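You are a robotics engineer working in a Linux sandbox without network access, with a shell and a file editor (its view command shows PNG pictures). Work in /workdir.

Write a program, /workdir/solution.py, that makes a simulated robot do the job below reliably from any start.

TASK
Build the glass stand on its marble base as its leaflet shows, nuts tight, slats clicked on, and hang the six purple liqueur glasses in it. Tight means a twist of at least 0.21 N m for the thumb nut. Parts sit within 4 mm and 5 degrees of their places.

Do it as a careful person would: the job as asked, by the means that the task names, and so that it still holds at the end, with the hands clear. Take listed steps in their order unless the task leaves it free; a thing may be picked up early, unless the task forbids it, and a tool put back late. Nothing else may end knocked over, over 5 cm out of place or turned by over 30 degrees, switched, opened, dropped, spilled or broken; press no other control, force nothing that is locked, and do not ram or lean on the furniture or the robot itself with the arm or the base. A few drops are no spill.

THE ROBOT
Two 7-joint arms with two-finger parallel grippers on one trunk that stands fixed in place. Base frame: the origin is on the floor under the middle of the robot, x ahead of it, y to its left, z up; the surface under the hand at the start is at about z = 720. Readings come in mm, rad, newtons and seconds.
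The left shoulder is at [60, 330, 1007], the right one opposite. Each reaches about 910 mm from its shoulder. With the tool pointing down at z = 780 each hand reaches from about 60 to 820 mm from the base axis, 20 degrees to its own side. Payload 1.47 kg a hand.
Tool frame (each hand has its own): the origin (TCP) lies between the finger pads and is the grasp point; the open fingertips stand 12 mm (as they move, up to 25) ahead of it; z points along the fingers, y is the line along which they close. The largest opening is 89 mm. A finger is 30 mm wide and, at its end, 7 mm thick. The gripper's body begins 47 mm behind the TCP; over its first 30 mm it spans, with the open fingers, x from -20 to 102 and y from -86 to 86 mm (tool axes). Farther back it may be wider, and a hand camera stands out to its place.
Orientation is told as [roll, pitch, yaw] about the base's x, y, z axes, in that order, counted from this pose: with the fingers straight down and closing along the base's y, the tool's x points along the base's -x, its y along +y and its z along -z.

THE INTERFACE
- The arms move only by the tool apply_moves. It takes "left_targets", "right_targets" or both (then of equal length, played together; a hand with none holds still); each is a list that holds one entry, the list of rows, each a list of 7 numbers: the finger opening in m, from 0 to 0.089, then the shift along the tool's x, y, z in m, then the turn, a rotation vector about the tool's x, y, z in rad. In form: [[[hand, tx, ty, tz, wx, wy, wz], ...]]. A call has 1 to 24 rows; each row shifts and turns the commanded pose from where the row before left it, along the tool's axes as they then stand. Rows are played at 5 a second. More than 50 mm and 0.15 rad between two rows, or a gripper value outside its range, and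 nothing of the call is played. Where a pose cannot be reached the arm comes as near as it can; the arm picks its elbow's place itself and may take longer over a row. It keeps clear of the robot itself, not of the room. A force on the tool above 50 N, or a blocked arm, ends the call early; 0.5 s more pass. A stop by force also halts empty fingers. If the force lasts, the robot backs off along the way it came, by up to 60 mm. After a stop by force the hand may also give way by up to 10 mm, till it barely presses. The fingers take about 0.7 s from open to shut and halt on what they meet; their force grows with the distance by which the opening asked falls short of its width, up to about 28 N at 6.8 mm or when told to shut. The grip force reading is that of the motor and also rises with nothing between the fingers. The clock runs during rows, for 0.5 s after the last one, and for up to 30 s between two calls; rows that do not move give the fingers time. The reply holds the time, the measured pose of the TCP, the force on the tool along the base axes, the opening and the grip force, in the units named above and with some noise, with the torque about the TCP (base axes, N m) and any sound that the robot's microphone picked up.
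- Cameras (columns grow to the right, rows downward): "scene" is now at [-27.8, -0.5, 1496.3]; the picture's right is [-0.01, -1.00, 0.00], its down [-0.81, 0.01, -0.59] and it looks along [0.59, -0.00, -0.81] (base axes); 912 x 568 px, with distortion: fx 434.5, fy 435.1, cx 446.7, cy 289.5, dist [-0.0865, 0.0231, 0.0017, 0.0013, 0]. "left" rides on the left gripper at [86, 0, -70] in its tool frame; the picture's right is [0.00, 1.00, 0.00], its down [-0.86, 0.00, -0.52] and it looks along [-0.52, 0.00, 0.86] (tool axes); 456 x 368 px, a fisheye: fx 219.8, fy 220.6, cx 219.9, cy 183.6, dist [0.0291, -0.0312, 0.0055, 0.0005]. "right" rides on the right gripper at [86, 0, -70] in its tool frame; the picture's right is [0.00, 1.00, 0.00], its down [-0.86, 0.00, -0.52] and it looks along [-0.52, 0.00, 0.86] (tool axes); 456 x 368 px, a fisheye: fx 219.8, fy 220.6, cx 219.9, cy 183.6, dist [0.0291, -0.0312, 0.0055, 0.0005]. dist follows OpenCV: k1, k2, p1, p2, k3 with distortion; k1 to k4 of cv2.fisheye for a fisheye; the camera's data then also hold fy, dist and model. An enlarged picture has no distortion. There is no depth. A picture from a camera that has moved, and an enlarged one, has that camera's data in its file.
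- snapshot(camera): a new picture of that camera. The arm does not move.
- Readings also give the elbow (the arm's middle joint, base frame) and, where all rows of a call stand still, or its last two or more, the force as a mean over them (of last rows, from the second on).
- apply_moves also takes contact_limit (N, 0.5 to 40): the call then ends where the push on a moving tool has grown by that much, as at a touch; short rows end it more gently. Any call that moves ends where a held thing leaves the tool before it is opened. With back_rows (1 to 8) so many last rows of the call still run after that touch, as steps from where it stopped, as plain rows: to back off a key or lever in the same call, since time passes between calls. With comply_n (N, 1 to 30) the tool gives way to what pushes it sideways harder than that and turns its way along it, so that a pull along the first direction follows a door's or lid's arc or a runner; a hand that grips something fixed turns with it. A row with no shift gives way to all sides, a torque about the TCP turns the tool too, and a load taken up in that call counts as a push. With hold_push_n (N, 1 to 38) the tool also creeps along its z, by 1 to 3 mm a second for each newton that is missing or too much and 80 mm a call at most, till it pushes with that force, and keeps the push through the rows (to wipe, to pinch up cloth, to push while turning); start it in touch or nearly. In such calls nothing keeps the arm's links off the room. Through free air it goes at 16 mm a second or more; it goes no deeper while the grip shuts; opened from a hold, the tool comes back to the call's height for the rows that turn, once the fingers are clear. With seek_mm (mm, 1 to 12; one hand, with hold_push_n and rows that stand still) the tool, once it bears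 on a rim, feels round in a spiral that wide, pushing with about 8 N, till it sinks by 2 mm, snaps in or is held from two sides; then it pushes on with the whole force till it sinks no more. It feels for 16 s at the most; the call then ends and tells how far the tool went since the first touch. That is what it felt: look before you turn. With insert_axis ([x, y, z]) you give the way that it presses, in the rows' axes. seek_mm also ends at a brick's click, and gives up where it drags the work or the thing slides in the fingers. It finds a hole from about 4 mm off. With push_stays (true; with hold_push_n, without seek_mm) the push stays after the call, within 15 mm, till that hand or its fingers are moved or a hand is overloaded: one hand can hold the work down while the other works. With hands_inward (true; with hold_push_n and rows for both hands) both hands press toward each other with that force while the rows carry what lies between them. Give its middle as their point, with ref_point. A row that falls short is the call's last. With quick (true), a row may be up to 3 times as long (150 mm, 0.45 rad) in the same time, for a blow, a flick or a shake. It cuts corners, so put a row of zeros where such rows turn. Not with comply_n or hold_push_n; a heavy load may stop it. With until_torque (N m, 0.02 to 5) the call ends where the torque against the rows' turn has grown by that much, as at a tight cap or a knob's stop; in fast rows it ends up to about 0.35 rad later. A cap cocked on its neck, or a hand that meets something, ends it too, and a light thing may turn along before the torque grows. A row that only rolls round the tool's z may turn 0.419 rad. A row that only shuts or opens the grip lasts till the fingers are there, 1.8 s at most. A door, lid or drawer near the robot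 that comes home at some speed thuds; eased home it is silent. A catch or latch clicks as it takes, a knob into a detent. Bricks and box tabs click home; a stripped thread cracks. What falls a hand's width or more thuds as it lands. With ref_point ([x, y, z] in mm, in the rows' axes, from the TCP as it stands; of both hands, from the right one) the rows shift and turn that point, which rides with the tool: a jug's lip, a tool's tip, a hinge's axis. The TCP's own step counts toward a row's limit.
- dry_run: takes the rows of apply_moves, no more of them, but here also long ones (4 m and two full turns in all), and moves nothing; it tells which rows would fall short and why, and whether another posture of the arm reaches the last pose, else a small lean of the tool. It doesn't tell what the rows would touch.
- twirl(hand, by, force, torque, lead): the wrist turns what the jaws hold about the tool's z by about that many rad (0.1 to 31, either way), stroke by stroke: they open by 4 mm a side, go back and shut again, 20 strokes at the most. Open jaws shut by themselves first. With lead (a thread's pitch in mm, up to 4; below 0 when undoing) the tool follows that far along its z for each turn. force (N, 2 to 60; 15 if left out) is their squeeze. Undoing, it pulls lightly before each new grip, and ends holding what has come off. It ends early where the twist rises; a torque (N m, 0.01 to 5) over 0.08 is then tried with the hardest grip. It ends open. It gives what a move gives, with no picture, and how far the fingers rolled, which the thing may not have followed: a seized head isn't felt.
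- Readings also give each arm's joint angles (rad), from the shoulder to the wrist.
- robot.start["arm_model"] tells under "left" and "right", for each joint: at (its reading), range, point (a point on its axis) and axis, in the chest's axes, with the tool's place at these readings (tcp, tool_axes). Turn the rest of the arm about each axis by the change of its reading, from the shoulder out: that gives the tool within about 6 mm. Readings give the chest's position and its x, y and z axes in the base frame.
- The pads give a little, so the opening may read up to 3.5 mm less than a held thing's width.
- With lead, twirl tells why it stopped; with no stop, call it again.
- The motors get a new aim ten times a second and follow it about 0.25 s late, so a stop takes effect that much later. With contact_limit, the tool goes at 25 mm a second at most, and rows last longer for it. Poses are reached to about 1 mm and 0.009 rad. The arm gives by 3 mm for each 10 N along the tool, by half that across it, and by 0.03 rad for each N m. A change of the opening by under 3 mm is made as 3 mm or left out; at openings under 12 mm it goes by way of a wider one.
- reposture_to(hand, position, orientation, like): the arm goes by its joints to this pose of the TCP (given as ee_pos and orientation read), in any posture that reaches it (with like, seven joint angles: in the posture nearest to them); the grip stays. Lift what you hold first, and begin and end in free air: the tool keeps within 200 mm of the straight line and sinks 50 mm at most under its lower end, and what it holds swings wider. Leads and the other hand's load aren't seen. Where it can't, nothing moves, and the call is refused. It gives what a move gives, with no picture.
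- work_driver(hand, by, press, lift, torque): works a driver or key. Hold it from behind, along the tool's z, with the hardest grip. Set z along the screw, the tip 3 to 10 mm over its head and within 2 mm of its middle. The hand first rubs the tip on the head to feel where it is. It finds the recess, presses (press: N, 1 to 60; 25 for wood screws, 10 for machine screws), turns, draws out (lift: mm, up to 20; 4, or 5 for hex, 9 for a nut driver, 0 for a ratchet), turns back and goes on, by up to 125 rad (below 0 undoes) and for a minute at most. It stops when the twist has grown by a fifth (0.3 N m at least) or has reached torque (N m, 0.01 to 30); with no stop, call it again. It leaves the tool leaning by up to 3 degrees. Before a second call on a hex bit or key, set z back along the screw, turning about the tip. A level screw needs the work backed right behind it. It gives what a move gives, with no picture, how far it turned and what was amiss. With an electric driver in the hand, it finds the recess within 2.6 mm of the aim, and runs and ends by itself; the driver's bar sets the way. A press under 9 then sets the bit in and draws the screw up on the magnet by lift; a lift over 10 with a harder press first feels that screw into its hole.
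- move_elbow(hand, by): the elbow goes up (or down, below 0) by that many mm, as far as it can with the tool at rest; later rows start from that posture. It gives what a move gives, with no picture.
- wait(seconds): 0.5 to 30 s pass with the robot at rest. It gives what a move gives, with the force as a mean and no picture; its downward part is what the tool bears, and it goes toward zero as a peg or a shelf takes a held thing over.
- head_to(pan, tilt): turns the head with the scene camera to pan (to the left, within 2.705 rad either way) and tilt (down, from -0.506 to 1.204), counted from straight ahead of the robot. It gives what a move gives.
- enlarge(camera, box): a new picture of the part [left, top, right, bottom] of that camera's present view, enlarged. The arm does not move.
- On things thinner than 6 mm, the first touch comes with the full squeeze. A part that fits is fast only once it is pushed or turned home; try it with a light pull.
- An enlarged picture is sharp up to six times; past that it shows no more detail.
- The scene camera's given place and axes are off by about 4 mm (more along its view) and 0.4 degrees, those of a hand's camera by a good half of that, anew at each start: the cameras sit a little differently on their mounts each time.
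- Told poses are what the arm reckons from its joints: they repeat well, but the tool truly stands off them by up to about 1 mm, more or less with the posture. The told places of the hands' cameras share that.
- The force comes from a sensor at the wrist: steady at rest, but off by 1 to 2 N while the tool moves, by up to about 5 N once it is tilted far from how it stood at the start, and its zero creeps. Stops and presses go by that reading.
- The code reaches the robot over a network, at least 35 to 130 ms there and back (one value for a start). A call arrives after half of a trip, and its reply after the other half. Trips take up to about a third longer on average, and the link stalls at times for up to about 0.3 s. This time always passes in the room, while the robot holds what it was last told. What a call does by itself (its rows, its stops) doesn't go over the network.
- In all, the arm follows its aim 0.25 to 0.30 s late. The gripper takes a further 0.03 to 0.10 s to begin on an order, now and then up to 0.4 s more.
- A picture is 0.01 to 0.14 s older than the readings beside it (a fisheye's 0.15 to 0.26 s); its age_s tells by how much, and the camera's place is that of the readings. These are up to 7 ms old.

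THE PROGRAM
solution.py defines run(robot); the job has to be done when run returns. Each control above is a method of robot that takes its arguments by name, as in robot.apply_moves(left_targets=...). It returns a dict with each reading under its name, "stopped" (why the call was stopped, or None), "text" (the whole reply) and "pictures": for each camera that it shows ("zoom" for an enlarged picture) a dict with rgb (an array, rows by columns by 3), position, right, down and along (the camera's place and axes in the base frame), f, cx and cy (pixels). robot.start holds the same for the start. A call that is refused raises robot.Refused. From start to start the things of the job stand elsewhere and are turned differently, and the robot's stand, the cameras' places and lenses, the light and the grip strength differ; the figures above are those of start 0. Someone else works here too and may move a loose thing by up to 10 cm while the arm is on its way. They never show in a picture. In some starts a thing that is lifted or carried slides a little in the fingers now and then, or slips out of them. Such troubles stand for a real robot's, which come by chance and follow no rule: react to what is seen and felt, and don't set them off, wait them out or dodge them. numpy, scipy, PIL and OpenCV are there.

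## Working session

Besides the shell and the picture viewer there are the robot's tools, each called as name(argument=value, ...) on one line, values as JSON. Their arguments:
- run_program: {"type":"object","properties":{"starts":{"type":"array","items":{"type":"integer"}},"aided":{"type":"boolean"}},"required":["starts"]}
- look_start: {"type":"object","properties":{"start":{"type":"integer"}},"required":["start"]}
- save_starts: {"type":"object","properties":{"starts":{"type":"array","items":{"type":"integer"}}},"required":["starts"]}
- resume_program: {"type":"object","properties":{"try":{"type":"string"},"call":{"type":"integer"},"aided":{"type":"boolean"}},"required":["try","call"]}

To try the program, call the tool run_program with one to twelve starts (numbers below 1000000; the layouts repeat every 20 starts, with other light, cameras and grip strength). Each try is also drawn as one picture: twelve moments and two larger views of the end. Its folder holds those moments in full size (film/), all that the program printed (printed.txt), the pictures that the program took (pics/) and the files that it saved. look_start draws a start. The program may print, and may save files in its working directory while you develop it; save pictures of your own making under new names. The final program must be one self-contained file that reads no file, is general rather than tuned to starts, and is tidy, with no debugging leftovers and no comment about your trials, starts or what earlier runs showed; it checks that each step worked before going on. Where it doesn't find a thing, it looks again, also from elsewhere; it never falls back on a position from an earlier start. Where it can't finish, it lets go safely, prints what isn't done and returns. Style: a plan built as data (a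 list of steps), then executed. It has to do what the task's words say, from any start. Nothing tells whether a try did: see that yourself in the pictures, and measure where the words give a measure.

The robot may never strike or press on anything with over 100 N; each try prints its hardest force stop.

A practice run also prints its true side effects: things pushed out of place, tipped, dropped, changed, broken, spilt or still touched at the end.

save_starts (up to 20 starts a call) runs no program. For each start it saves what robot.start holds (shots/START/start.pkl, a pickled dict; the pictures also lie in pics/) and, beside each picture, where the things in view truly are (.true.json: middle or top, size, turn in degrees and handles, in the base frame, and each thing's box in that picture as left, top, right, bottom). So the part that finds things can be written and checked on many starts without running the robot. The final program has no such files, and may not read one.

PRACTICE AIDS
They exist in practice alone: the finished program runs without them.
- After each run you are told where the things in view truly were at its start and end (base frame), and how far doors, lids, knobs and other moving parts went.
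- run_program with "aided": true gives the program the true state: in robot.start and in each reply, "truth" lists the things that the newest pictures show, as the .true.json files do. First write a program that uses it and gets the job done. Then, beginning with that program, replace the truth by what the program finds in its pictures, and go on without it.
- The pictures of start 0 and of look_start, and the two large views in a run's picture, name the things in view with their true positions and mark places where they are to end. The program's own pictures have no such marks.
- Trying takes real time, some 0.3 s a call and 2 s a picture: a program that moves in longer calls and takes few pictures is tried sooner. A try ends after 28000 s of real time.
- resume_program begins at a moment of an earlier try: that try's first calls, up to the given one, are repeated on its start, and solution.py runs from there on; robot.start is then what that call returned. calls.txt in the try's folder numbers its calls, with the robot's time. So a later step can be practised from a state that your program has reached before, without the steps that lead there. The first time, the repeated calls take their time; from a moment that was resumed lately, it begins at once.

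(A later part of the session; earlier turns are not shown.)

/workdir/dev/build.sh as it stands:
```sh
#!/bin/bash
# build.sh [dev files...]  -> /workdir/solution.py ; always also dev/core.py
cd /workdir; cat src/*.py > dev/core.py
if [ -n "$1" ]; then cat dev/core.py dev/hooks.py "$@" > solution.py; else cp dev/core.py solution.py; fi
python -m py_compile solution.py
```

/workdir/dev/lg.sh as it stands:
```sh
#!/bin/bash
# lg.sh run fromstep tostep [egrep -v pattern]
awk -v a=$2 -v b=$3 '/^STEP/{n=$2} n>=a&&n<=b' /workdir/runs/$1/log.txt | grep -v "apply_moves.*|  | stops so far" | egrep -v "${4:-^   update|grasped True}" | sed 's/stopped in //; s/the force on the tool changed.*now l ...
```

```bash
cd /workdir && sed -n 1,290p src/e_job.py
```

```text
# -------------------------------------------------------------------------------------------- the job

CRUISE = 905.0         # the hand and its load travel above this height
ATTEMPTS = 5
FIRM_HOLD = (0.8, 0.6, 0.8, 0.006, 0.008, 0.006)
SLIDING_HOLD = (4.0, 0.6, 4.0, 0.02, 0.12, 0.02)


@dataclass(eq=False)
class Step:
    """One step of the plan. Offsets are from the part's place, in the stand's axes."""
    name: str
    action: object
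    part: Part = None        # in its place in the stand's frame
    guides: tuple = ()       # the built parts by which that place is measured; a second group refines it
    hover: tuple = ()        # the offset at which the part waits while the place is measured
    way: tuple = ()          # the offsets by which it then goes in, before it is lowered
    touch: float = 0.0       # how far above its place it comes to bear
    pushes: tuple = ()       # the forces, in N, with which it is pressed home, in turn till it clicks
    glances: tuple = ()      # further places to measure from, as offsets of the hand along its own axes


class Job:
    """Carries out the steps with one arm at a time, while the other one rests."""

    def __init__(self, robot):
        self.robot, self.bench = robot, Bench()
        self.arms = [Arm(robot, "left"), Arm(robot, "right")]
        self.arm, self.scene = self.arms[0], Camera(robot, "scene")
        self.held, self.held_width, self.misses = None, 0.0, 0

    def perform(self, step):
        for attempt in range(ATTEMPTS):
            try:
                if attempt:
                    self.survey()
                return step.action(self, step)
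            except (Trouble, self.robot.Refused) as trouble:
                print(f"Trying to {step.name}: {trouble}.")
        raise Trouble(f"could not {step.name}")

    # Moving

    def load(self, tool=None):
        """What is in the fingers, with the tool at this pose or where it is."""
        return [self.held.within(self.arm.pose if tool is None else tool)] if self.held else []

    def check_grip(self):
        if self.held and abs(self.arm.width - self.held_width) > 4:
            kind, self.held = self.held.kind, None
            self.arm.grip(self.held_width + PLAY)
            raise Trouble(f"the {kind.name} slipped out of the fingers")

    def move(self, goal, step=45.0, **options):
        """True if the hand got there, False if it was stopped."""
        arrived = self.arm.go(goal, step, **options)
        self.check_grip()
        return arrived

    def feel_to(self, goal, limit=5.0):
        """Goes slowly where nothing should be in the way."""
        if not self.move(goal, 15, contact_limit=limit):
            raise Trouble("something is in the way")

    def aloft(self, tool, floor=CRUISE):
        """The pose, raised till the hand and its load are above the floor, and leaning as the reach demands."""
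        for _ in range(4):
            tips = carry(tool, at_heights(rectangle(30, 60), 25))
            lowest = min(points[:, 2].min() for points in [tips] + [part.cloud for part in self.load(tool)])
            tool = self.arm.leaned(shifted(tool, z=max(0.0, floor - lowest)))
        return tool

    def rise(self):
        goal = self.aloft(self.arm.pose)
        if goal[2, 3] > self.arm.pose[2, 3] + 4 and not self.move(goal, 20):
            raise Trouble("the hand caught on something as it rose")

    def fly(self, goal):
        """Takes the hand up and over the goal."""
        self.rise()
        goal = self.aloft(goal)
        self.move(goal)
        if abs(self.arm.joints[2]) > 1.2:
            self.unwind(goal)
        for _ in range(2):
            if distance(self.arm.pose, goal) > 5:
                self.move(goal)
        if distance(self.arm.pose, goal) > 15:
            raise Trouble("the arm did not get there")

    def unwind(self, goal):
        """Winds a turned shoulder back; that takes least room where the upper arm stands about upright."""
        way = goal[:2, 3] - self.arm.shoulder[:2]
        length = np.linalg.norm(way)
        self.move(self.aloft(shifted(goal, *way * (np.clip(length, 400, 520) / length - 1)), CRUISE + 90))
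        try:
            self.arm.unwind()
        except self.robot.Refused:
            print("The arm keeps its posture.")

    def park(self):
        if apart(self.arm.pose, self.arm.rest) > 20:
            self.fly(self.arm.rest)

    def use(self, arm):
        if arm is not self.arm:
            self.park()
            self.arm = arm

    # Looking

    def scene_view(self, xs, ys):
        return self.scene.enlarge(camera_pose(self.scene.lens), at_heights(lattice(xs, ys), TABLE, TABLE + 110))

    def survey(self):
        """Finds the stand and the loose parts anew with the scene camera, then the stand from close by."""
        self.park()
        whole = self.scene_view((250, 850), (-380, 480))
        if not self.bench.locate(whole, spot(whole, BASE, (520, 50), 280)[:3] + self.stand_guess(), True):
            raise Trouble("the marble base is not to be seen")
        rough = self.bench.stand
        halves = [self.scene_view(rough[0, 3] + np.array((-260, 300)), rough[1, 3] + np.array(ys))
                  for ys in ((-440, 0), (0, 400))]
        near_end = carry(rough, (-POST_X / 2, 0, 0))
        self.fly(tool_at(near_end + [0, 0, 220], self.arm.azimuth(near_end) + 0.7 * self.arm.side))
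        view = self.arm.look(around(rough[:3, 3], 190)).past(self.load())
        if not self.bench.locate(view, spot(view, BASE, rough[:3, 3], 60)[:2] + [rough], True):
            raise Trouble("the marble base is not where it seemed to be")
        self.scene.correction = inverse(whole.told) @ self.bench.stand @ inverse(rough) @ whole.pose
        for half in [whole] + halves:
            self.bench.update(half, self.bench.stand[:3, 3], 440)

    def stand_guess(self):
        return [] if self.bench.stand is None else [self.bench.stand]

    def look_round(self, position, radius=150.0):
        view = self.arm.look(around(position, radius, TABLE, TABLE + 60))
        self.bench.update(view.past(self.load()), position, radius)

    def search(self, kind):
        """Looks over the whole bench with the hand cameras till a loose part of this kind turns up."""
        x, y = self.bench.stand[:2, 3]
        for side, ahead in product((190, -230, 0, 340, -380), (-140, 120)):
            position = np.array([max(x + ahead, 280), y + side, TABLE + 220])
            self.use(self.arms[int(position[1] < 0)])
            self.arm.grip(89)
            self.fly(tool_at(position, self.arm.azimuth(position) + 0.7 * self.arm.side))
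            self.look_round(position, 190)
            if any(part.kind is kind for part in self.bench.loose):
                return
        self.bench.mistaken.clear()
        raise Trouble(f"no loose {kind.name} is to be seen")

    def check_hold(self, view):
        """Measures how the part sits in the fingers, also after it has slid."""
        (part,), tool = self.load(), self.arm.pose
        shape, axes, pads = part.kind.shape, tool[:3, :3], carry(inverse(self.held.pose), (0, 0, 15))
        firm = fit(shape, part.pose, [view], FIRM_HOLD, 2, axes)
        slides = [(0, 0, 0)] + [slide for slide in product((-5, 0, 5), (0, 5, 10), (-0.12, 0, 0.12))
                                if firm.quality < 0.9 * self.held.quality]
        guesses = [nudged(part.pose, np.r_[axes @ (x, 0, z), axes[:, 1] * pitch], pads) for x, z, pitch in slides]
        slid = best_fit(shape, guesses, [view], SLIDING_HOLD, 3, axes)
        best = slid if slid.quality > firm.quality + 0.04 else firm
        if best.quality < 0.8 * part.kind.sure:
            raise Trouble(f"the {part.kind.name} does not sit in the fingers as it should")
        self.held = Part(part.kind, inverse(tool) @ best.pose, best.quality)

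    def measure(self, part):
        """Where a built part is, as seen from where the hand is."""
        placed = part.within(self.bench.stand)
        view = self.arm.look(placed.cloud).past(self.bench.standing([part]), 0)
        guesses = variants(NUT, placed.pose) if part.kind is NUT else [placed.pose]
        return best_fit(part.kind.shape, guesses, [view], (2, 2, 1.5, 0.02, 0.02, 0.1 * (part.kind is not GLASS)), 4)

    # Picking up and putting down

    def take(self, part, arms, to_build):
        """Picks the part up, or else changes what is known or what is in the way. True if it is held now."""
        grasps = self.bench.grasps(part, arms, to_build)
        if grasps:
            self.use(grasps[0].arm)
            self.fly(grasps[0].tool)
            self.look_round(part.pose[:3, 3])
            again = [new for new in self.bench.loose if new.kind is part.kind and apart(new.pose, part.pose) < 22]
            if not again:
                return False
            part = again[0]
            grasps = self.bench.grasps(part, [self.arm], to_build)
        if grasps and grasps[0].room >= LEAST_ROOM:
            return self.grasp(grasps[0])
        if grasps and grasps[0].nearest:
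            self.set_aside(grasps[0].nearest, distance_to(footprint(part.cloud)) < 110)
        elif to_build:
            self.set_aside(part, distance_to(footprint(part.cloud)) < 40, arms)
        else:
            raise Trouble(f"the {part.kind.name} lies where no hand can take it")
        return False

    def grasp(self, grasp):
        arm, part, kind = self.arm, grasp.part, grasp.part.kind
        hold = inverse(grasp.tool) @ part.pose
        back = frame(z=carry(hold, kind.shape.cloud)[:, 2].min() - fingertip(grasp.width) - 15)
        self.fly(grasp.tool @ back)
        arm.grip(grasp.width + grasp.play)
        self.feel_to(arm.leaned(grasp.tool @ back))
        view = arm.look(part.cloud).past(self.bench.standing() + [new for new in self.bench.loose if new is not part])
        seen = outline(view, kind, part.pose)
        self.bench.loose.remove(part)
        if seen.quality < 0.7 * kind.sure or apart(seen.pose, part.pose) > 8:
            self.bench.mistaken.append(part)
            self.rise()
            self.look_round(part.pose[:3, 3])
            return False
        tool = seen.pose @ inverse(hold)
        arm.settle(arm.leaned(tool @ back), 0.8)
        self.feel_to(tool)
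        arm.settle(tool, 0.6)
        arm.grip(grasp.width - PLAY)
        self.held, self.held_width = Part(kind, inverse(arm.pose) @ seen.pose, 1.0), grasp.width
        self.misses = 0
        self.check_grip()
        self.move(shifted(arm.pose, z=30), 10)
        self.check_hold(arm.look(self.load()[0].cloud))
        return True

    def release(self):
        self.held = None
        self.arm.grip(self.held_width + PLAY)

    def set_aside(self, part, keep_off, arms=()):
        """Moves a loose part to a free place; with `arms`, to one where one of these can take it for building."""
        if self.take(part, self.arms, False):
            self.put_down(keep_off, arms)

    def put_down(self, keep_off=False, arms=()):
        arm, kind = self.arm, self.held.kind
        for _ in range(3):
            part, tool = self.free_place(keep_off, arms or [arm])
            self.fly(tool)
            self.look_round(part.pose[:3, 3])
            if all(gap(part.cloud, other.solids()) > 5 for other in self.bench.loose):
                break
        else:
            raise Trouble(f"there is no free place for the {kind.name}")
        self.check_hold(arm.look(self.load()[0].cloud))
        tool = part.pose @ inverse(self.held.pose)
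        self.feel_to(shifted(tool, z=10))
        if self.move(shifted(tool, z=-8), 2, contact_limit=2.5):
            raise Trouble(f"the {kind.name} found nothing to stand on")
        self.release()
        self.bench.loose.append(part)
        self.move(arm.leaned(arm.pose @ frame(z=-30)), 10)

    def free_place(self, keep_off, arms):
        """A free place for the held part and the tool's pose there."""
        kind, room = self.held.kind, self.bench.room_meter()
        for part in self.bench.free_places(kind, self.arm.pose[:3, 3], keep_off):
            if all(arm.stretch(part.pose @ building_grip(kind)) > REACH - 40 for arm in arms):
                continue
            tools = [pose @ inverse(self.held.pose) for pose in alike(part)]
            for tool in sorted(filter(self.arm.reaches, tools), key=lambda tool: strain(self.arm, tool)):
                if room(tool, self.held_width + PLAY)[0] > 12:
                    return Part(kind, tool @ self.held.pose), tool
        raise Trouble(f"there is no free place for the {kind.name}")

    # The steps

    def calibrate(self, step):
        for arm in self.arms:
            arm.calibrate()

    def prepare(self, step):
        for self.arm in self.arms:
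            self.park()
        self.survey()

    def builders(self, step, stand):
        """The arms that reach the step's place, and the way to it, with the stand at this pose."""
        tools = [stand @ shifted(step.part.pose, *offset) @ building_grip(step.part.kind)
                 for offset in (step.hover, *step.way)]
        return [arm for arm in self.arms if max(map(arm.stretch, tools)) < REACH]

    def bring_near(self, step):
        """If the arm on a part's side cannot reach that part's place, pulls the base nearer by its socket."""
        bench = self.bench
        sides = {kind: self.arms[int(sum(part.pose[1, 3] - bench.stand[1, 3] for part in bench.loose
                                         if part.kind is kind) < 0)] for kind in KINDS}

        def handy(stand):
```

```bash
cd /workdir && sed -n 290,560p src/e_job.py
```

```text
        def handy(stand):
            return all(sides[step.part.kind] in self.builders(step, stand) for step in PLAN if step.way)

        for _ in range(8):
            if handy(bench.stand):
                return
            slab, edge, options = bench.standing()[0].cloud, distance_to(~ndimage.binary_fill_holes(bench.bare)), []
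            for length, angle in product(range(10, 170, 5), np.linspace(-0.5, 0.5, 9)):
                way = (bench.stand @ frame(yaw=angle))[:3, 0] * -1
                shift = way * (length + 10)
                if handy(shifted(bench.stand, *(way * length))) and edge[cells(slab + shift)].min() > 5:
                    swept = distance_to(footprint(np.r_[slab, slab + shift]))
                    gaps = [(swept[cells(part.cloud)].min(), part) for part in bench.loose]
                    cost = length + sum(60 * (space < 12) + 15 * ramp(space, 25, 10) for space, _ in gaps)
                    cost += (swept[~bench.bare] < 5).sum()
                    options.append((cost, shift, swept, [part for space, part in gaps if space < 12]))
            if not options:
                break
            _, shift, swept, blockers = min(options, key=lambda option: option[0])
            if blockers:
                self.set_aside(blockers[0], swept < 60)
            else:
                self.drag(shift)
        if not all(self.builders(step, bench.stand) for step in PLAN if step.way):
            raise Trouble("the base is still too far away")

    def drag(self, shift):
        bench, room = self.bench, self.bench.room_meter()
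        socket = Part(POST, bench.stand @ frame(-POST_X, 0, SLAB_TOP + 4 + fingertip(32)))
        options = [(arm, pose @ DOWN) for arm, pose in product(self.arms, alike(socket)) if arm.reaches(pose @ DOWN)]
        arm, tool = min(options, key=lambda option: strain(*option) - 0.5 * min(
            room(shifted(option[1], *(share * shift + [0, 0, 30])), 44)[0] for share in (0, 0.5, 1)).clip(None, 20))
        self.use(arm)
        self.fly(tool)
        arm.grip(44)
        before = bench.stand
        if not bench.locate(arm.look(around(tool[:3, 3], 150)), [before]) or apart(before, bench.stand) > 4:
            raise Trouble("the base is not where it was")
        self.feel_to(bench.stand @ inverse(before) @ tool)
        arm.grip(22)
        if abs(arm.width - 32) < 3:
            self.move(shifted(arm.pose, *shift), 4)
        arm.grip(44)
        guess = frame(*(arm.pose[:3, 3] - tool[:3, 3]) * [1, 1, 0]) @ bench.stand
        self.rise()
        if not bench.locate(arm.look(around(guess[:3, 3], 170)), [guess]):
            raise Trouble("the base did not follow")

    def fetch(self, step):
        """Picks up a part for the step, first clearing the way in and whatever hems that part in."""
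        bench, kind = self.bench, step.part.kind
        for _ in range(12):
            arms = self.builders(step, bench.stand)
            if not arms:
                raise Trouble("no arm reaches its place")
            parts = sorted((part for part in bench.loose if part.kind is kind), key=lambda part: -part.quality)
            if not parts:
                self.search(kind)
                continue
            entry = Part(kind, bench.stand @ shifted(step.part.pose, *step.hover))
            blockers = [part for part in bench.loose if gap(part.cloud, entry.solids()) < 8]

            def cost(part):
                grasps = bench.grasps(part, arms, True)
                sideways = abs(carry(inverse(bench.stand), part.pose[:3, 3])[1])
                return ((grasps[0].cost if grasps else 60) + sideways / 15 + 20 * ramp(part.quality / kind.sure, 1.3, 1)
                        - 100 * (part in blockers))

            part = min(parts, key=cost)
            blockers = [other for other in blockers if other is not part]
            if blockers:
                self.set_aside(blockers[0], False)
            elif self.take(part, arms, True):
                return
        raise Trouble(f"no {kind.name} could be picked up")

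    def mount(self, step):
        """Fetches a part, measures its place, puts it there and makes sure that it stays."""
        bench, kind = self.bench, step.part.kind
        if self.held and (self.held.kind is not kind or self.misses > 1):
            self.put_down()
        if not self.held:
            self.fetch(step)
        self.misses += 1
        arm = self.arm
        turned = min((pose for pose in alike(step.part) if kind is not GLASS or abs(pose[0, 0]) < 0.01),
                     key=lambda pose: 50 * (not arm.reaches(bench.stand @ pose @ inverse(self.held.pose)))
                     + strain(arm, bench.stand @ pose @ inverse(self.held.pose)))

        def tool(offset):
            return bench.stand @ shifted(turned, *offset) @ inverse(self.held.pose)

        self.fly(tool(step.hover))
        view = arm.look(np.r_[self.load()[0].cloud, around(tool((0, 0, 0))[:3, 3], 90, TABLE, CRUISE - 20)])
        self.check_hold(view)
        if not bench.locate(view.past(self.load()), [bench.stand]):
            raise Trouble("the stand is not where it was")
        self.feel_to(arm.leaned(tool(step.hover)), 3)
        self.aim(step, tool(step.hover))
        self.seat(step, [tool(offset) for offset in step.way], tool((0, 0, 0)))
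        self.release()
        bench.built.append(step.part)
        self.move(arm.leaned(shifted(arm.pose, z=45)), 10)
        if kind is not NUT and not self.in_place(step.part):
            bench.built.remove(step.part)
            raise Trouble(f"the {kind.name} is not in its place")

    def aim(self, step, hover):
        """Measures the step's guides and the held part with the same camera, so that its errors cancel."""
        bench, arm, views = self.bench, self.arm, []
        marks, place = carry(bench.stand, joined(step.guides[0]).cloud), step.part.within(bench.stand)
        marks = marks[np.linalg.norm(marks - place.pose[:3, 3] * [1, 1, 0] - [0, 0, marks[:, 2].max()], axis=1)
                      < place.kind.radius + 35]
        for offset in step.glances:
            self.move(self.aloft(hover @ frame(*offset), self.load(hover)[0].cloud[:, 2].min()), 20)
            views.append(arm.look(marks).past(self.load()))
        if views:
            self.move(hover, 20)
        view = arm.look(np.r_[marks, self.load()[0].cloud])
        self.check_hold(view)
        views = views or [view.past(self.load())]
        for guides, search in zip(step.guides, (5, 1.5)):
            others = [part for part in bench.standing(guides) if guides[0].kind is not STUD]
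            clear = [view.past(others, 0.5) for view in views]
            turning = 0.0 if place.kind is NUT else 0.01
            result = fit(joined(guides), bench.stand, clear, (search, search, 0.4, 0, 0, turning), search)
            if result.quality > 0.4:
                bench.stand = frame(*result.pose[:2, 3], TABLE, heading(result.pose))
            elif guides is step.guides[0]:
                raise Trouble("its place is not to be made out")

    def seat(self, step, way, home):
        """Takes the held part along the way and lowers it home; where it does not go, backs out again."""
        arm, heard = self.arm, ""

        def height():
            self.check_grip()
            return arm.pose[2, 3] - home[2, 3] - step.touch

        arm.settle(way[0])
        arrived = all(self.move(tool, 5, contact_limit=3) for tool in way[1:])
        if arrived:
            arm.settle(way[-1])
            self.move(shifted(home, z=-3), 3, contact_limit=4)
            heard += arm.text
            if height() > 2.5 and step.pushes:
                arm.stay(8, hold_push_n=step.pushes[0], seek_mm=3)
                heard += arm.text
        if not arrived or height() > 2.5:
            for tool in way[::-1] if arrived else way[:1]:
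                self.move(tool, 5)
            raise Trouble("it does not go in")
        for force in step.pushes:
            if "snap" not in heard:
                arm.stay(6, hold_push_n=force)
                heard += arm.text
        if len(step.pushes) > 1 and "snap" not in heard:
            print("No click was heard.")

    def in_place(self, part):
        seen, place = self.measure(part), self.bench.stand @ part.pose
        top = (0, 0, part.kind.height)
        return (seen.quality > 0.8 * part.kind.sure and lean(seen.pose) < 0.07
                and np.linalg.norm(carry(seen.pose, top) - carry(place, top)) < 3.5)

    def tighten(self, step):
        """Spins the nut down its stud, stroke by stroke, and then turns it on till the wrist feels the twist."""
        nut = self.bench.stand @ step.part.pose
        centre = nut[:3, 3] + [0, 0, 9 + fingertip(28)]
        if self.arm.stretch(tool_at(centre, 0)) > REACH:
            self.use(min(self.arms, key=lambda arm: arm.stretch(tool_at(centre, 0))))
        arm = self.arm
        if apart(arm.pose, nut) > 15:
            self.fly(tool_at(centre, arm.azimuth(centre) + arm.side))
        arm.grip(35)
        self.feel_to(tool_at(centre, heading(arm.pose)))

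        def stroke_left():
            return arm.wrist(arm.pose) - 0.4 if arm.side > 0 else 5.8 - arm.wrist(arm.pose)

        def new_grip():
            arm.grip(35)
            arm.roll(stroke_left() - 5.4, 0.4)
            arm.settle(tool_at(centre, heading(arm.pose)), 0.8)
            unloaded = arm.torque[2]
            arm.grip(28 - PLAY)
            if abs(arm.width - 28.4) > 2:
                raise Trouble("the nut is not between the fingers")
            return unloaded

        twist, feeling = 0.0, 0
        try:
            unloaded = new_grip()
            for _ in range(120):
                if stroke_left() < 0.2:
                    unloaded = new_grip()
                if feeling:
                    arm.roll(0.04, 0.05, THREAD_PITCH)
                    twist = arm.torque[2] - unloaded
                    feeling -= twist < 0.08
                elif not arm.roll(stroke_left(), 0.2, THREAD_PITCH, until_torque=0.12):
                    feeling = 15
                if twist > NUT_TORQUE:
                    break
        finally:
            arm.grip(35)
            self.move(arm.leaned(shifted(arm.pose, z=35)), 10)
        if twist < NUT_TORQUE or not self.in_place(step.part):
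            raise Trouble("the nut has not come down tight")

    def inspect(self, step):
        """Looks once more at every glass, and hangs up again any that has gone."""
        for step in PLAN:
            if step.way and step.part.kind is GLASS:
                place = self.bench.stand @ step.part.pose
                self.fly(tool_at(place[:3, 3], heading(self.arm.pose)))
                if step.part not in self.bench.built or not self.in_place(step.part):
                    print(f"Not sure of the step to {step.name}.")

    def finish(self, step=None):
        """Puts down what is still held and takes the hands clear of the work."""
        if self.held:
            self.put_down()
        self.park()


# ------------------------------------------------------------------------------------------- the plan

def make_plan():
    beam = Part(BEAM, frame(z=POST_TOP))
    posts = {end: Part(POST, frame(x, 0, SLAB_TOP)) for end, x in (("far", POST_X), ("near", -POST_X))}
    slats = [Part(SLAT, frame(x, 0, BEAM_TOP)) for x in TENON_X]
    steps = [Step("check the hand cameras", Job.calibrate), Step("find the kit", Job.prepare),
             Step("bring the base within reach", Job.bring_near)]
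    for end, post in posts.items():
        steps.append(Step(f"stand the {end} post in its socket", Job.mount, post, [[FOUNDATION]],
                          hover=(0, 0, 45), way=[(0, 0, 24)], pushes=(12,)))
    steps.append(Step("lay the beam on the studs", Job.mount, beam, [list(posts.values())], hover=(0, 0, 45),
                      way=[(0, 0, 35)], pushes=(10,), glances=[(-90, 45, 0), (30, 45, 0)]))
    for end, post in posts.items():
        nut = Part(NUT, shifted(post.pose, z=BEAM_TOP - SLAB_TOP))
        steps.append(Step(f"set the {end} nut on its stud", Job.mount, nut, [[beam], [Part(STUD, post.pose)]],
                          hover=(0, 0, 32), way=[(0, 0, 17)], touch=7.6, pushes=(4,)))
        steps.append(Step(f"tighten the {end} nut", Job.tighten, nut))
    for number, slat in enumerate(slats, 1):
        steps.append(Step(f"click on slat {number}", Job.mount, slat, [[beam]],
                          hover=(0, 0, 26), way=[(0, 0, 18)], touch=1.3, pushes=(12, 20, 29, 38)))
    for (name, side), (number, x) in product((("right", -1), ("left", 1)), enumerate(GLASS_X)):
        entry = (0, 46 * side, 12)
        steps.append(Step(f"hang glass {number + 1} on the {name}", Job.mount,
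                          Part(GLASS, frame(x, GLASS_Y * side, GLASS_Z)), [slats[number:number + 2]],
                          hover=entry, way=[entry, (0, 0, 12)], touch=7))
    return steps + [Step("check the glasses", Job.inspect), Step("take the hands clear", Job.finish)]


PLAN = make_plan()


def run(robot):
    job = Job(robot)
    for index, step in enumerate(PLAN):
        try:
            job.perform(step)
        except Trouble:
            print("Not done: " + "; ".join(step.name for step in PLAN[index:-1]) + ".")
            try:
                job.finish()
            except (Trouble, robot.Refused) as trouble:
                print(f"While stopping: {trouble}.")
            return
    print("The stand is built and the six glasses hang in it.")
```

```bash
cd /workdir && dev/build.sh dev/none.py && cat dev/none.py && ls runs | tail -8
```

```text
019_start28
019_start29
019_start30
019_start31
019_start33
020_start29
023_start29
024_start29
```

run_program(starts=[28,30,22,31,33,29])

```text
start 28: the program ran to its end; ended at 1181 s after 768 calls; force stops 0; side effects: none; picture: runs/025_start28/film.png
truly, at the start (base frame, mm): 
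truly, at the end (base frame, mm): marble base middle [451.0, 70.0, 740.0], turned -89.0 degrees; square post middle [333.0, 68.0, 811.0], turned -91.0 degrees; square post middle [569.0, 72.0, 811.0], turned 89.0 degrees; cross beam middle [451.0, 70.0, 868.0], turned -89.0 degrees; purple liqueur glass middle [504.0, 22.0, 826.0], turned 17.0 degrees; purple liqueur glass middle [452.0, 22.0, 826.0], turned -18.0 degrees; purple liqueur glass middle [400.0, 20.0, 826.0], turned -14.0 degrees; purple liqueur glass middle [399.0, 116.0, 826.0], turned 175.0 degrees; purple liqueur glass middle [450.0, 117.0, 826.0], turned 173.0 degrees; purple liqueur glass middle [502.0, 118.0, 826.0], turned 168.0 degrees; thumb nut middle [569.0, 72.0, 877.0], turned 126.0 degrees; thumb nut middle [333.0, 68.0, 877.0], turned 97.0 degrees; hanger slat middle [477.0, 70.0, 881.0], turned -88.0 degrees; hanger slat middle [529.0, 72.0, 881.0], turned -89.0 degrees; hanger slat middle [425.0, 69.0, 881.0], turned -89.0 degrees; hanger slat middle [373.0, 68.0, 881.0], turned 91.0 degrees
The arm keeps its posture.
The arm keeps its posture.
The stand is built and the six glasses hang in it.
END call 768 t 1181 real 1408

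start 30: the program ran to its end; ended at 1204 s after 762 calls; force stops 0; side effects: none; picture: runs/025_start30/film.png
truly, at the start (base frame, mm): 
truly, at the end (base frame, mm): marble base middle [532.0, -36.0, 740.0], turned -88.0 degrees; square post middle [414.0, -40.0, 811.0], turned -179.0 degrees; square post middle [650.0, -31.0, 811.0], turned -179.0 degrees; cross beam middle [533.0, -37.0, 868.0], turned 92.0 degrees; purple liqueur glass middle [586.0, -84.0, 826.0], turned 168.0 degrees; purple liqueur glass middle [535.0, -86.0, 826.0], turned -175.0 degrees; purple liqueur glass middle [483.0, -88.0, 826.0], turned -165.0 degrees; purple liqueur glass middle [479.0, 8.0, 826.0], turned -170.0 degrees; purple liqueur glass middle [531.0, 10.0, 826.0], turned -177.0 degrees; purple liqueur glass middle [583.0, 14.0, 826.0], turned -172.0 degrees; thumb nut middle [650.0, -31.0, 877.0], turned -112.0 degrees; thumb nut middle [414.0, -40.0, 877.0], turned 37.0 degrees; hanger slat middle [507.0, -38.0, 881.0], turned -88.0 degrees; hanger slat middle [611.0, -34.0, 881.0], turned 92.0 degrees; hanger slat middle [559.0, -36.0, 881.0], turned 92.0 degrees; hanger slat middle [455.0, -40.0, 881.0], turned -88.0 degrees
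The stand is built and the six glasses hang in it.
END call 762 t 1204 real 1398

start 22: the program ran to its end; ended at 1162 s after 790 calls; force stops 0; side effects: none; picture: runs/025_start22/film.png
truly, at the start (base frame, mm): 
truly, at the end (base frame, mm): marble base middle [419.0, 69.0, 740.0], turned -90.0 degrees; square post middle [301.0, 68.0, 811.0], turned 179.0 degrees; square post middle [537.0, 70.0, 811.0], turned 179.0 degrees; cross beam middle [420.0, 68.0, 868.0], turned -90.0 degrees; purple liqueur glass middle [368.0, 19.0, 826.0], turned 179.0 degrees; purple liqueur glass middle [471.0, 117.0, 826.0], turned -176.0 degrees; purple liqueur glass middle [420.0, 19.0, 826.0], turned 179.0 degrees; purple liqueur glass middle [419.0, 115.0, 826.0], turned 175.0 degrees; purple liqueur glass middle [368.0, 117.0, 826.0], turned 171.0 degrees; purple liqueur glass middle [472.0, 21.0, 826.0], turned -177.0 degrees; thumb nut middle [301.0, 68.0, 877.0], turned 126.0 degrees; thumb nut middle [537.0, 70.0, 877.0], turned 127.0 degrees; hanger slat middle [498.0, 69.0, 881.0], turned -90.0 degrees; hanger slat middle [446.0, 69.0, 881.0], turned -89.0 degrees; hanger slat middle [394.0, 68.0, 881.0], turned -90.0 degrees; hanger slat middle [342.0, 68.0, 881.0], turned -89.0 degrees
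Trying to click on slat 3: the slat slipped out of the fingers.
The stand is built and the six glasses hang in it.
END call 790 t 1162 real 1402

start 31: the program ran to its end; ended at 1103 s after 727 calls; force stops 0; side effects: none; picture: runs/025_start31/film.png
truly, at the start (base frame, mm): 
truly, at the end (base frame, mm): marble base middle [448.0, 130.0, 740.0], turned -95.0 degrees; square post middle [331.0, 140.0, 811.0], turned 173.0 degrees; square post middle [566.0, 120.0, 811.0], turned 174.0 degrees; cross beam middle [449.0, 130.0, 868.0], turned -95.0 degrees; purple liqueur glass middle [497.0, 77.0, 826.0], turned -4.0 degrees; purple liqueur glass middle [444.0, 79.0, 826.0], turned 153.0 degrees; purple liqueur glass middle [393.0, 85.0, 826.0], turned 144.0 degrees; purple liqueur glass middle [505.0, 173.0, 826.0], turned 176.0 degrees; purple liqueur glass middle [453.0, 177.0, 826.0], turned -161.0 degrees; purple liqueur glass middle [401.0, 181.0, 826.0], turned 161.0 degrees; thumb nut middle [331.0, 140.0, 877.0], turned 119.0 degrees; thumb nut middle [566.0, 120.0, 877.0], turned 62.0 degrees; hanger slat middle [423.0, 132.0, 881.0], turned -95.0 degrees; hanger slat middle [527.0, 124.0, 881.0], turned -95.0 degrees; hanger slat middle [475.0, 128.0, 881.0], turned -95.0 degrees; hanger slat middle [371.0, 136.0, 881.0], turned -95.0 degrees
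Trying to stand the near post in its socket: the post slipped out of the fingers.
The arm keeps its posture.
The stand is built and the six glasses hang in it.
END call 727 t 1103 real 1336

start 33: the program ran to its end; ended at 1310 s after 782 calls; force stops 0; side effects: none; picture: runs/025_start33/film.png
truly, at the start (base frame, mm): 
truly, at the end (base frame, mm): marble base middle [511.0, 109.0, 740.0], turned -87.0 degrees; square post middle [393.0, 103.0, 811.0], turned -89.0 degrees; square post middle [629.0, 116.0, 811.0], turned -178.0 degrees; cross beam middle [512.0, 109.0, 868.0], turned -87.0 degrees; purple liqueur glass middle [566.0, 59.0, 826.0], turned 173.0 degrees; purple liqueur glass middle [463.0, 58.0, 826.0], turned -149.0 degrees; purple liqueur glass middle [515.0, 59.0, 826.0], turned -139.0 degrees; purple liqueur glass middle [509.0, 156.0, 826.0], turned 160.0 degrees; purple liqueur glass middle [458.0, 154.0, 826.0], turned 166.0 degrees; purple liqueur glass middle [562.0, 159.0, 826.0], turned -146.0 degrees; thumb nut middle [629.0, 116.0, 877.0], turned -80.0 degrees; thumb nut middle [393.0, 103.0, 877.0], turned -140.0 degrees; hanger slat middle [590.0, 113.0, 881.0], turned 93.0 degrees; hanger slat middle [486.0, 107.0, 881.0], turned -87.0 degrees; hanger slat middle [538.0, 110.0, 881.0], turned -87.0 degrees; hanger slat middle [434.0, 105.0, 881.0], turned 93.0 degrees
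Trying to stand the far post in its socket: it does not go in.
Trying to stand the far post in its socket: it does not go in.
The stand is built and the six glasses hang in it.
END call 782 t 1310 real 1562

start 29: the program ran to its end; ended at 1160 s after 759 calls; force stops 0; side effects: none; picture: runs/025_start29/film.png
truly, at the start (base frame, mm): 
truly, at the end (base frame, mm): marble base middle [478.0, 14.0, 740.0], turned -90.0 degrees; square post middle [359.0, 14.0, 811.0], turned 179.0 degrees; square post middle [596.0, 15.0, 811.0], turned 179.0 degrees; cross beam middle [478.0, 15.0, 868.0], turned -89.0 degrees; purple liqueur glass middle [530.0, -33.0, 826.0], turned -157.0 degrees; purple liqueur glass middle [479.0, -34.0, 826.0], turned 0.0 degrees; purple liqueur glass middle [426.0, -34.0, 826.0], turned -172.0 degrees; purple liqueur glass middle [530.0, 61.0, 826.0], turned -150.0 degrees; purple liqueur glass middle [478.0, 63.0, 826.0], turned -160.0 degrees; purple liqueur glass middle [426.0, 63.0, 826.0], turned -156.0 degrees; thumb nut middle [359.0, 14.0, 877.0], turned -23.0 degrees; thumb nut middle [596.0, 15.0, 877.0], turned -21.0 degrees; hanger slat middle [400.0, 14.0, 881.0], turned -89.0 degrees; hanger slat middle [556.0, 16.0, 881.0], turned -90.0 degrees; hanger slat middle [452.0, 15.0, 881.0], turned 91.0 degrees; hanger slat middle [504.0, 15.0, 881.0], turned 90.0 degrees
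Trying to stand the near post in its socket: it does not go in.
The stand is built and the six glasses hang in it.
END call 759 t 1160 real 1442
```

```bash
cd /workdir && mkdir -p data/src025 && cp src/*.py data/src025/ && W=230 dev/lg.sh 025_start22 12 12; echo; W=230 dev/lg.sh 025_start31 4 4
```

```text
STEP 12 click on slat 3  call 437 t 683 real 855
   joints right [ 0.43  0.31  0.43  1.76 -0.15  1.09 -2.24]
   grasp right slat (472.9 -175.8|-.013) tool (472.9 -175.8 752.8|0 0 -.013) room 42.6 play 9 wrist 0.37
   close (472.9 -175.8|-.013) -> (473.8 -175.8|-.014) q0.85 d74
   hold  (-0.2 0.1 32.9|-.009 -.003 .005) -> (-0.6 0.3 33.9|-.010 .016 .004) q0.96 d75
      #456   [473.4, -176.7, 925.7] F [0.1, 0.1, 0.3] w 15.2 | row 8 (right hand): the held thing left the tool | heard: thud
Trying to click on slat 3: the slat slipped out of the fingers.
   locate True (417.6 68.5|0.008) -> (415.9 69.7|0.007) q0.88 d[76]
   locate True (415.9 69.7|0.007) -> (416.8 68.4|0.006) q0.77 d[77]
   grasp right slat (471.3 -175.4|-.009) tool (471.3 -175.4 752.8|0 0 -.009) room 44.3 play 9 wrist 0.37
   close (471.3 -175.4|-.009) -> (472.7 -175.6|-.008) q0.87 d82
   hold  (0.3 -0.4 32.4|0.003 .002 -.003) -> (-0.4 .0 33.3|0.001 .019 -.004) q0.96 d83
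   hold  (-0.4 .0 33.3|0.001 .019 -.004) -> (-0.1 -0.1 33.5|0.001 .019 -.003) q0.96 d84
   locate True (416.8 68.4|0.006) -> (416.5 68.7|0.006) q0.83 d[85]
   hold  (-0.1 -0.1 33.5|0.001 .019 -.003) -> (-0.2 -0.2 33.5|0.002 .018 -.002) q0.90 d86
   aim  (416.5 68.7|0.006) -> (418.0 68.4|0.007) q0.86 d[87]
      #496  cont=4 [391.6, 68.6, 904.2] F [0.5, -0.2, 1.3] w 23.9 | row 7 (right hand): TOUCH | 
      #497  hold=12 [391.8, 69.2, 903.2] F [-0.5, -1.8, 10.7] w 23.9 |  | 
      #498  hold=20 [391.9, 70.0, 902.3] F [-2.7, -4.7, 19.4] w 23.9 |  | heard: snap
   seated  (391.9 70.0 902.3|-.002 -.016 .007) home (391.2 68.4 903.5|0.002 -.018 .004)
   measure (392.0 68.3 870.0|0 0 .007) -> (392.3 68.8 868.9|0 .012 .010) q0.96 d[88]

STEP 4 stand the near post in its socket  call 52 t 83 real 121
   joints left [ 0.54  0.3  -0.15  1.9   0.05  0.91 -2.86]
   grasp left post (616.7 343.5|-0.447) tool (616.7 343.5 829.8|0 0 1.124) room 25.4 play 9 wrist 1.10
   close (616.7 343.5|-0.447) -> (616.6 344.2|-0.383) q0.57 d19
      #67   [617.1, 344.7, 860.3] F [0.2, 0.5, 0.4] w 15.1 | row 3 (left hand): the held thing left the tool | 
   grasped the post slipped out of the fingers w 33.1
Trying to stand the near post in its socket: the post slipped out of the fingers.
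   locate True (447.0 130.1|-.086) -> (446.8 128.9|-.087) q0.92 d[20]
   locate True (446.8 128.9|-.087) -> (446.5 129.2|-.087) q0.98 d[21]
   grasp left post (615.8 342.4|-0.410) tool (615.8 342.4 829.8|0 0 1.160) room 25.4 play 9 wrist 1.14
   close (615.8 342.4|-0.410) -> (615.8 343.3|-0.349) q0.57 d26
   hold  (0.7 0.2 110.2|0.001 .004 1.571) -> (0.5 0.1 112.2|0.004 .027 1.572) q0.93 d27
   hold  (0.5 0.1 112.2|0.004 .027 1.572) -> (0.4 -0.1 112.5|0.006 .026 1.572) q0.94 d28
   locate True (446.5 129.2|-.087) -> (445.7 129.5|-.086) q0.95 d[29]
   hold  (0.4 -0.1 112.5|0.006 .026 1.572) -> (0.5 -0.1 112.4|0.005 .028 1.572) q0.93 d30
   aim  (445.7 129.5|-.086) -> (446.7 129.9|-.085) q0.93 d[31]
      #108  hold=12 [327.1, 139.8, 850.5] F [-0.2, 1.8, 11.6] w 24.0 |  | 
   seated  (327.1 139.8 850.5|0.001 -.028 -.080) home (326.4 139.7 852.3|0.003 -.029 -.084)
   measure (329.1 140.0 740.0|0 0 -.085) -> (329.8 139.6 739.3|-.005 .004 -0.114) q0.71 d[32]
```

View /workdir/runs/025_start22/film.png

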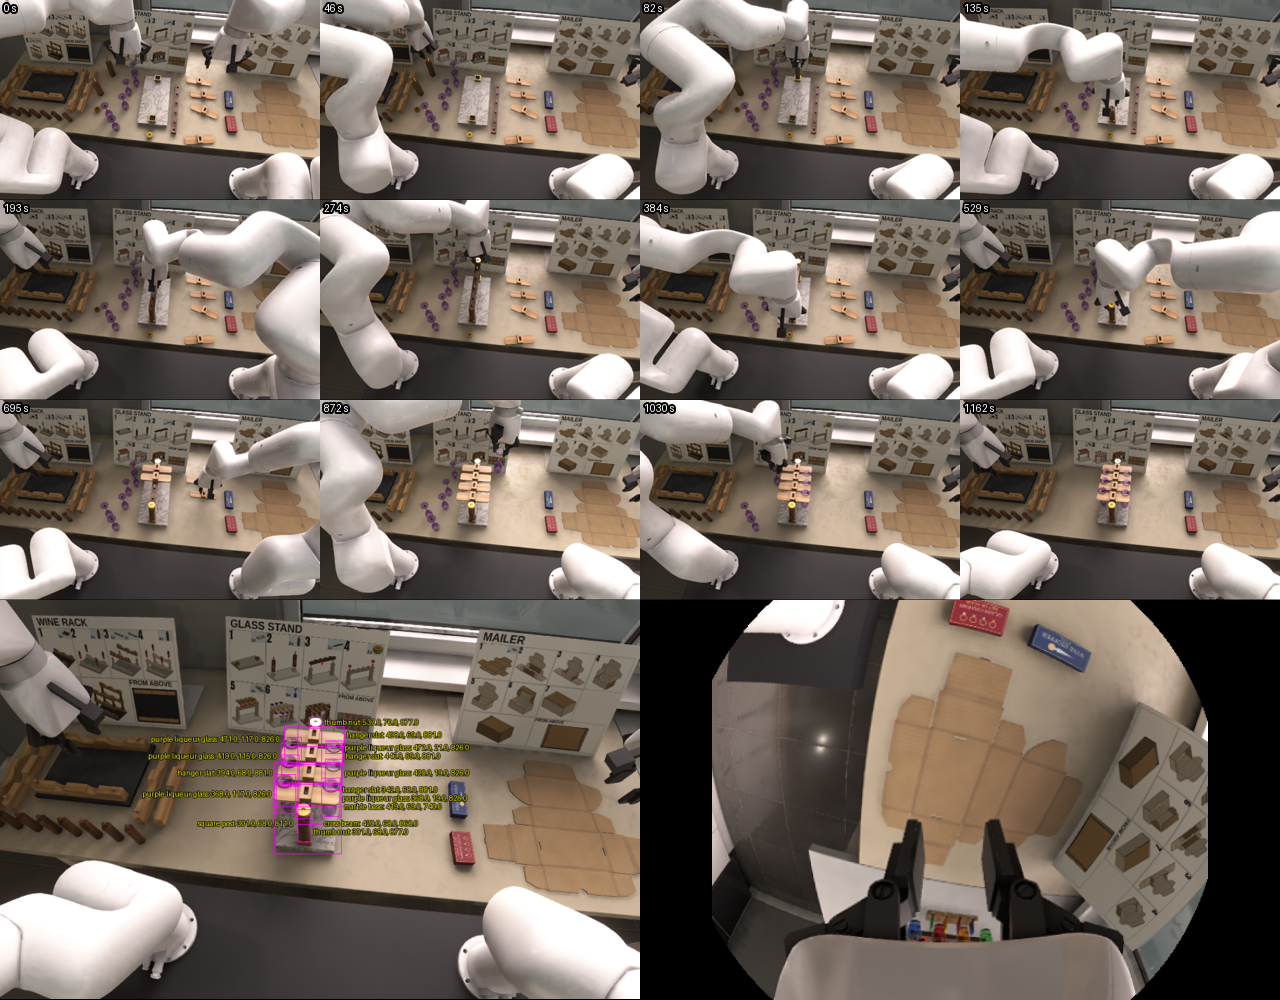

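```bash
cd /workdir && W=200 dev/lg.sh 025_start33 3 3; echo; W=200 dev/lg.sh 025_start29 4 4; grep -h -B2 -A3 "keeps its" runs/025_start*/log.txt | cut -c1-200; grep -h UNWIND runs/025*/log.txt; grep -i -h "refus\|repost" runs/025_start28/calls.txt | cut -c1-400
```

```text
STEP 3 stand the far post in its socket  call 31 t 54 real 85
   joints left [ 1.6  -0.33 -0.93  2.35 -0.31  1.02 -2.24]
   grasp left post (655.6 359.7|-0.310) tool (655.6 359.7 829.8|0 0 1.261) room 12.6 play 9 wrist 1.21
   close (655.6 359.7|-0.310) -> (655.1 359.8|-0.354) q0.54 d13
   hold  (-0.4 -0.1 110.5|-.002 0 1.565) -> (-0.7 -0.4 112.8|0.004 .017 1.568) q0.90 d14
   hold  (-0.7 -0.4 112.8|0.004 .017 1.568) -> (-3.0 -0.4 120.8|0.005 .041 1.569) q0.93 d15
   locate True (510.4 109.1|0.052) -> (511.5 109.0|0.054) q0.88 d[16]
   hold  (-3.0 -0.4 120.8|0.005 .041 1.569) -> (-4.8 0.1 124.9|0.003 -.008 1.570) q0.81 d17
   aim  (511.5 109.0|0.054) -> (510.5 109.4|0.053) q0.93 d[18]
      #58  cont=4 [624.7, 115.7, 873.6] F [0.2, -0.1, -0.5] w 23.9 | row 8 (left hand): TOUCH | 
      #59  hold=12 seek=3 [626.7, 116.9, 872.1] F [-1.2, -2.4, 8.2] w 23.9 |  | the left tool went since the first touch: [1.4, 0.9, -1.6]
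   seated it does not go in (623.3 117.7 882.4|0.014 .001 .057) home (624.6 115.0 865.0|0.003 .008 .052)
Trying to stand the far post in its socket: it does not go in.
   locate True (510.5 109.4|0.053) -> (510.1 108.8|0.053) q0.98 d[19]
   locate True (510.1 108.8|0.053) -> (510.8 108.7|0.053) q0.98 d[20]
   hold  (-4.8 0.1 124.9|0.003 -.008 1.570) -> (2.4 -0.4 122.4|0.003 .062 1.569) q0.81 d24
   locate True (510.8 108.7|0.053) -> (511.4 108.8|0.054) q0.89 d[25]
   hold  (2.4 -0.4 122.4|0.003 .062 1.569) -> (2.4 -0.3 122.3|0.003 .060 1.569) q0.81 d26
   aim  (511.4 108.8|0.054) -> (510.6 109.3|0.053) q0.96 d[27]
      #83  cont=4 [624.2, 115.5, 872.4] F [0.2, -0.3, -0.3] w 23.9 | row 7 (left hand): TOUCH | 
      #84  hold=12 seek=3 [623.5, 116.5, 871.1] F [1.5, -2.6, 7.6] w 23.9 |  | the left tool went since the first touch: [-0.5, 0.7, -1.3]
   seated it does not go in (621.2 118.1 879.5|0.012 -.050 .031) home (623.5 115.2 862.3|0.006 -.060 .051)
Trying to stand the far post in its socket: it does not go in.
   locate True (510.6 109.3|0.053) -> (510.7 108.6|0.053) q0.98 d[28]
   locate True (510.7 108.6|0.053) -> (510.7 109.0|0.054) q0.99 d[29]
   hold  (2.4 -0.3 122.3|0.003 .060 1.569) -> (8.7 -0.2 117.8|0.004 0.121 1.572) q0.86 d34
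      #100  cont=2.5 [360.5, 244.5, 831.3] F [0.1, -0.6, 0.1] w 23.9 | row 9 (left hand): TOUCH | 
   put down  (360.4 241.5 861.1|0.119 .004 1.571)
   grasp left post (360.6 246.1|0) tool (360.6 246.1 829.8|0 0 1.571) room 17.9 play 9 wrist 1.84
   close (360.6 246.1|0) -> (360.5 246.1|-.040) q0.60 d36
   hold  (0.1 -0.3 109.9|0 .002 1.571) -> (-1.6 0.3 112.9|-.003 .020 1.575) q0.98 d37
   hold  (-1.6 0.3 112.9|-.003 .020 1.575) -> (-1.7 0.1 113.5|-.001 .016 1.575) q0.93 d38
   locate True (510.7 109.0|0.054) -> (511.5 108.9|0.053) q0.88 d[39]
   hold  (-1.7 0.1 113.5|-.001 .016 1.575) -> (-1.8 -0.4 113.4|-.001 .018 1.574) q0.86 d40
   aim  (511.5 108.9|0.053) -> (510.5 108.8|0.054) q0.94 d[41]
      #136  hold=12 [626.6, 115.7, 850.9] F [-1.8, 1.1, 11.0] w 23.9 |  | 
   seated  (626.6 115.7 850.9|0.002 -.024 .063) home (624.5 115.4 853.4|0 -.018 .057)
   measure (628.4 115.2 740.0|0 0 .054) -> (630.0 116.0 739.1|0.001 -.005 .073) q0.73 d[42]

STEP 4 stand the near post in its socket  call 59 t 88 real 131
   joints left [ 0.99  0.64 -0.6   1.5   0.37  1.1  -2.83]
   grasp left post (445.4 286.9|-0.142) tool (445.4 286.9 829.8|0 0 1.429) room 22.7 play 9 wrist 1.54
   close (445.4 286.9|-0.142) -> (445.2 287.1|-0.105) q0.62 d19
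   hold  (0.0 0.1 110.0|0.002 -.002 1.578) -> (-1.4 -0.1 113.3|-.001 .019 1.574) q0.93 d20
   hold  (-1.4 -0.1 113.3|-.001 .019 1.574) -> (-0.9 0.4 113.3|-.003 .020 1.574) q0.96 d21
   locate True (476.7 15.8|0.005) -> (475.8 15.7|0.006) q0.97 d[22]
   hold  (-0.9 0.4 113.3|-.003 .020 1.574) -> (-0.7 0.3 113.1|-.002 .021 1.574) q0.91 d23
   aim  (475.8 15.7|0.006) -> (476.2 15.4|0.005) q0.99 d[24]
      #97  cont=4 [354.9, 14.1, 870.3] F [0.2, 0.0, 0.3] w 24.0 | row 5 (left hand): TOUCH | 
      #98  hold=12 seek=3 [354.0, 12.7, 868.5] F [2.4, 2.1, 9.1] w 24.0 |  | the left tool went since the first touch: [-1.4, -1.0, -1.9]
   seated it does not go in (351.6 15.3 872.4|-.003 -.010 .014) home (355.0 14.6 853.0|-.002 -.021 .008)
Trying to stand the near post in its socket: it does not go in.
   locate True (476.2 15.4|0.005) -> (477.0 15.2|0.006) q0.94 d[25]
   locate True (477.0 15.2|0.006) -> (476.5 16.0|0.005) q0.99 d[26]
   hold  (-0.7 0.3 113.1|-.002 .021 1.574) -> (5.1 0.3 110.8|-.004 .085 1.572) q0.96 d30
   locate True (476.5 16.0|0.005) -> (476.2 15.5|0.005) q0.97 d[31]
   hold  (5.1 0.3 110.8|-.004 .085 1.572) -> (5.2 0.5 110.4|-.005 .087 1.572) q0.96 d32
   aim  (476.2 15.5|0.005) -> (476.1 15.2|0.005) q0.99 d[33]
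      #122  cont=4 [354.6, 14.6, 848.8] F [0.6, -0.1, 0.5] w 24.0 | row 10 (left hand): TOUCH | 
      #123  hold=12 [356.5, 13.6, 848.4] F [0.1, 3.4, 12.0] w 24.0 |  | 
   seated  (356.5 13.6 848.4|0.001 -.089 .012) home (353.8 14.6 850.4|-.005 -.087 .007)
   measure (358.1 14.6 740.0|0 0 .005) -> (358.8 15.0 739.1|0.003 -.001 .006) q0.81 d[34]
   hold  (3.0 0.6 34.6|-.004 0.300 1.024) -> (2.5 0.3 35.7|-.003 0.306 1.026) q0.78 d46
   grasped True w 28.8
The arm keeps its posture.
   update d47 g(353,282)87* g(506,254)84 g(529,187)68 g(415,258)79 g(458,189)54 g(378,188)90 s(362,-152)91 s(598,-188)83 s(467,-157)81 s(298,-112)82
   hold  (2.5 0.3 35.7|-.003 0.306 1.026) -> (2.6 0.2 35.8|-.003 0.307 1.026) q0.78 d48
      #251  cont=2.5 [346.3, 357.0, 753.8] F [0.3, 0.1, 0.9] w 28.8 | row 7 (left hand): TOUCH | 
--
   hold  (-0.5 0.5 125.3|-.003 -.002 1.571) -> (-3.1 0.5 127.4|-.004 -.009 1.571) q0.54 d94
   grasped True w 35.6
The arm keeps its posture.
   hold  (-3.1 0.5 127.4|-.004 -.009 1.571) -> (-1.3 0.6 127.9|-.003 .006 1.571) q0.92 d95
   locate True (449.9 69.5|0.020) -> (451.4 70.3|0.025) q0.79 d[96]
   hold  (-1.3 0.6 127.9|-.003 .006 1.571) -> (-1.2 0.5 127.7|-.003 .006 1.571) q0.93 d97
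--
   hold  (-0.9 -0.3 125.1|0 -.002 1.314) -> (-3.2 -0.2 127.6|0.009 -.004 1.314) q0.78 d100
   grasped True w 35.5
The arm keeps its posture.
   hold  (-3.2 -0.2 127.6|0.009 -.004 1.314) -> (-0.2 -0.5 126.1|0.008 .010 1.314) q0.84 d101
   locate True (448.4 129.8|-.085) -> (450.6 128.5|-.083) q0.49 d[102]
   hold  (-0.2 -0.5 126.1|0.008 .010 1.314) -> (-0.5 -0.7 126.2|0.008 .010 1.314) q0.82 d103
   UNWIND [ 506.  182. 1020.] [ 2.04 -0.65 -1.36  1.88 -0.64  1.45 -1.28] -> [ 0.8  -0.03 -0.47  1.92 -0.02  1.24 -1.76]
   UNWIND [ 458.  358. 1021.] [ 1.74  0.67 -2.1   2.13  0.56  1.42  1.01] -> [-0.4  -0.28  0.3   2.17  0.08  1.24  1.44]
   UNWIND [ 467. -158. 1019.] [ 2.14  0.43 -1.94  2.    0.42  1.33 -1.18] -> [ 0.12 -0.13  0.26  2.02  0.04  1.24 -0.87]
   UNWIND [ 527.  187. 1020.] [ 1.68  0.29 -1.53  1.84  0.31  1.3  -1.77] -> [ 0.52  0.03 -0.23  1.85  0.01  1.25 -1.54]
   UNWIND [ 562. -195. 1020.] [ 1.42  0.54 -1.46  1.69  0.55  1.41 -0.2 ] -> [ 0.53  0.15 -0.29  1.71  0.04  1.29  0.15]
   UNWIND [ 466.  148. 1019.] [ 1.64 -0.27 -1.11  2.   -0.25  1.27 -1.21] -> [ 0.58 -0.11 -0.15  2.01 -0.02  1.24 -1.4 ]
   UNWIND [ 550. -159. 1020.] [ 2.35 -0.42 -1.79  1.71 -0.42  1.35 -2.5 ] -> [ 0.17  0.13  0.18  1.73 -0.03  1.27 -2.79]
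   UNWIND [ 453.  -39. 1028.] [-0.6   0.12  1.3   1.82 -0.13  1.29 -2.45] -> [ 0.54  0.04  0.11  1.82 -0.01  1.28 -2.54]
   UNWIND [ 411.   72. 1020.] [ 2.41 -1.09 -1.13  1.96 -0.95  1.74 -2.01] -> [ 1.1  -0.16 -0.43  2.05 -0.07  1.24 -2.71]
   UNWIND [ 552.  254. 1020.] [ 2.18 -1.17 -1.2   1.72 -1.1   1.85 -1.46] -> [-0.44  0.08  0.61  1.81 -0.05  1.26 -2.17]
256 447.5 s reposture_to
451 754.6 s reposture_to
600 960.5 s reposture_to
```

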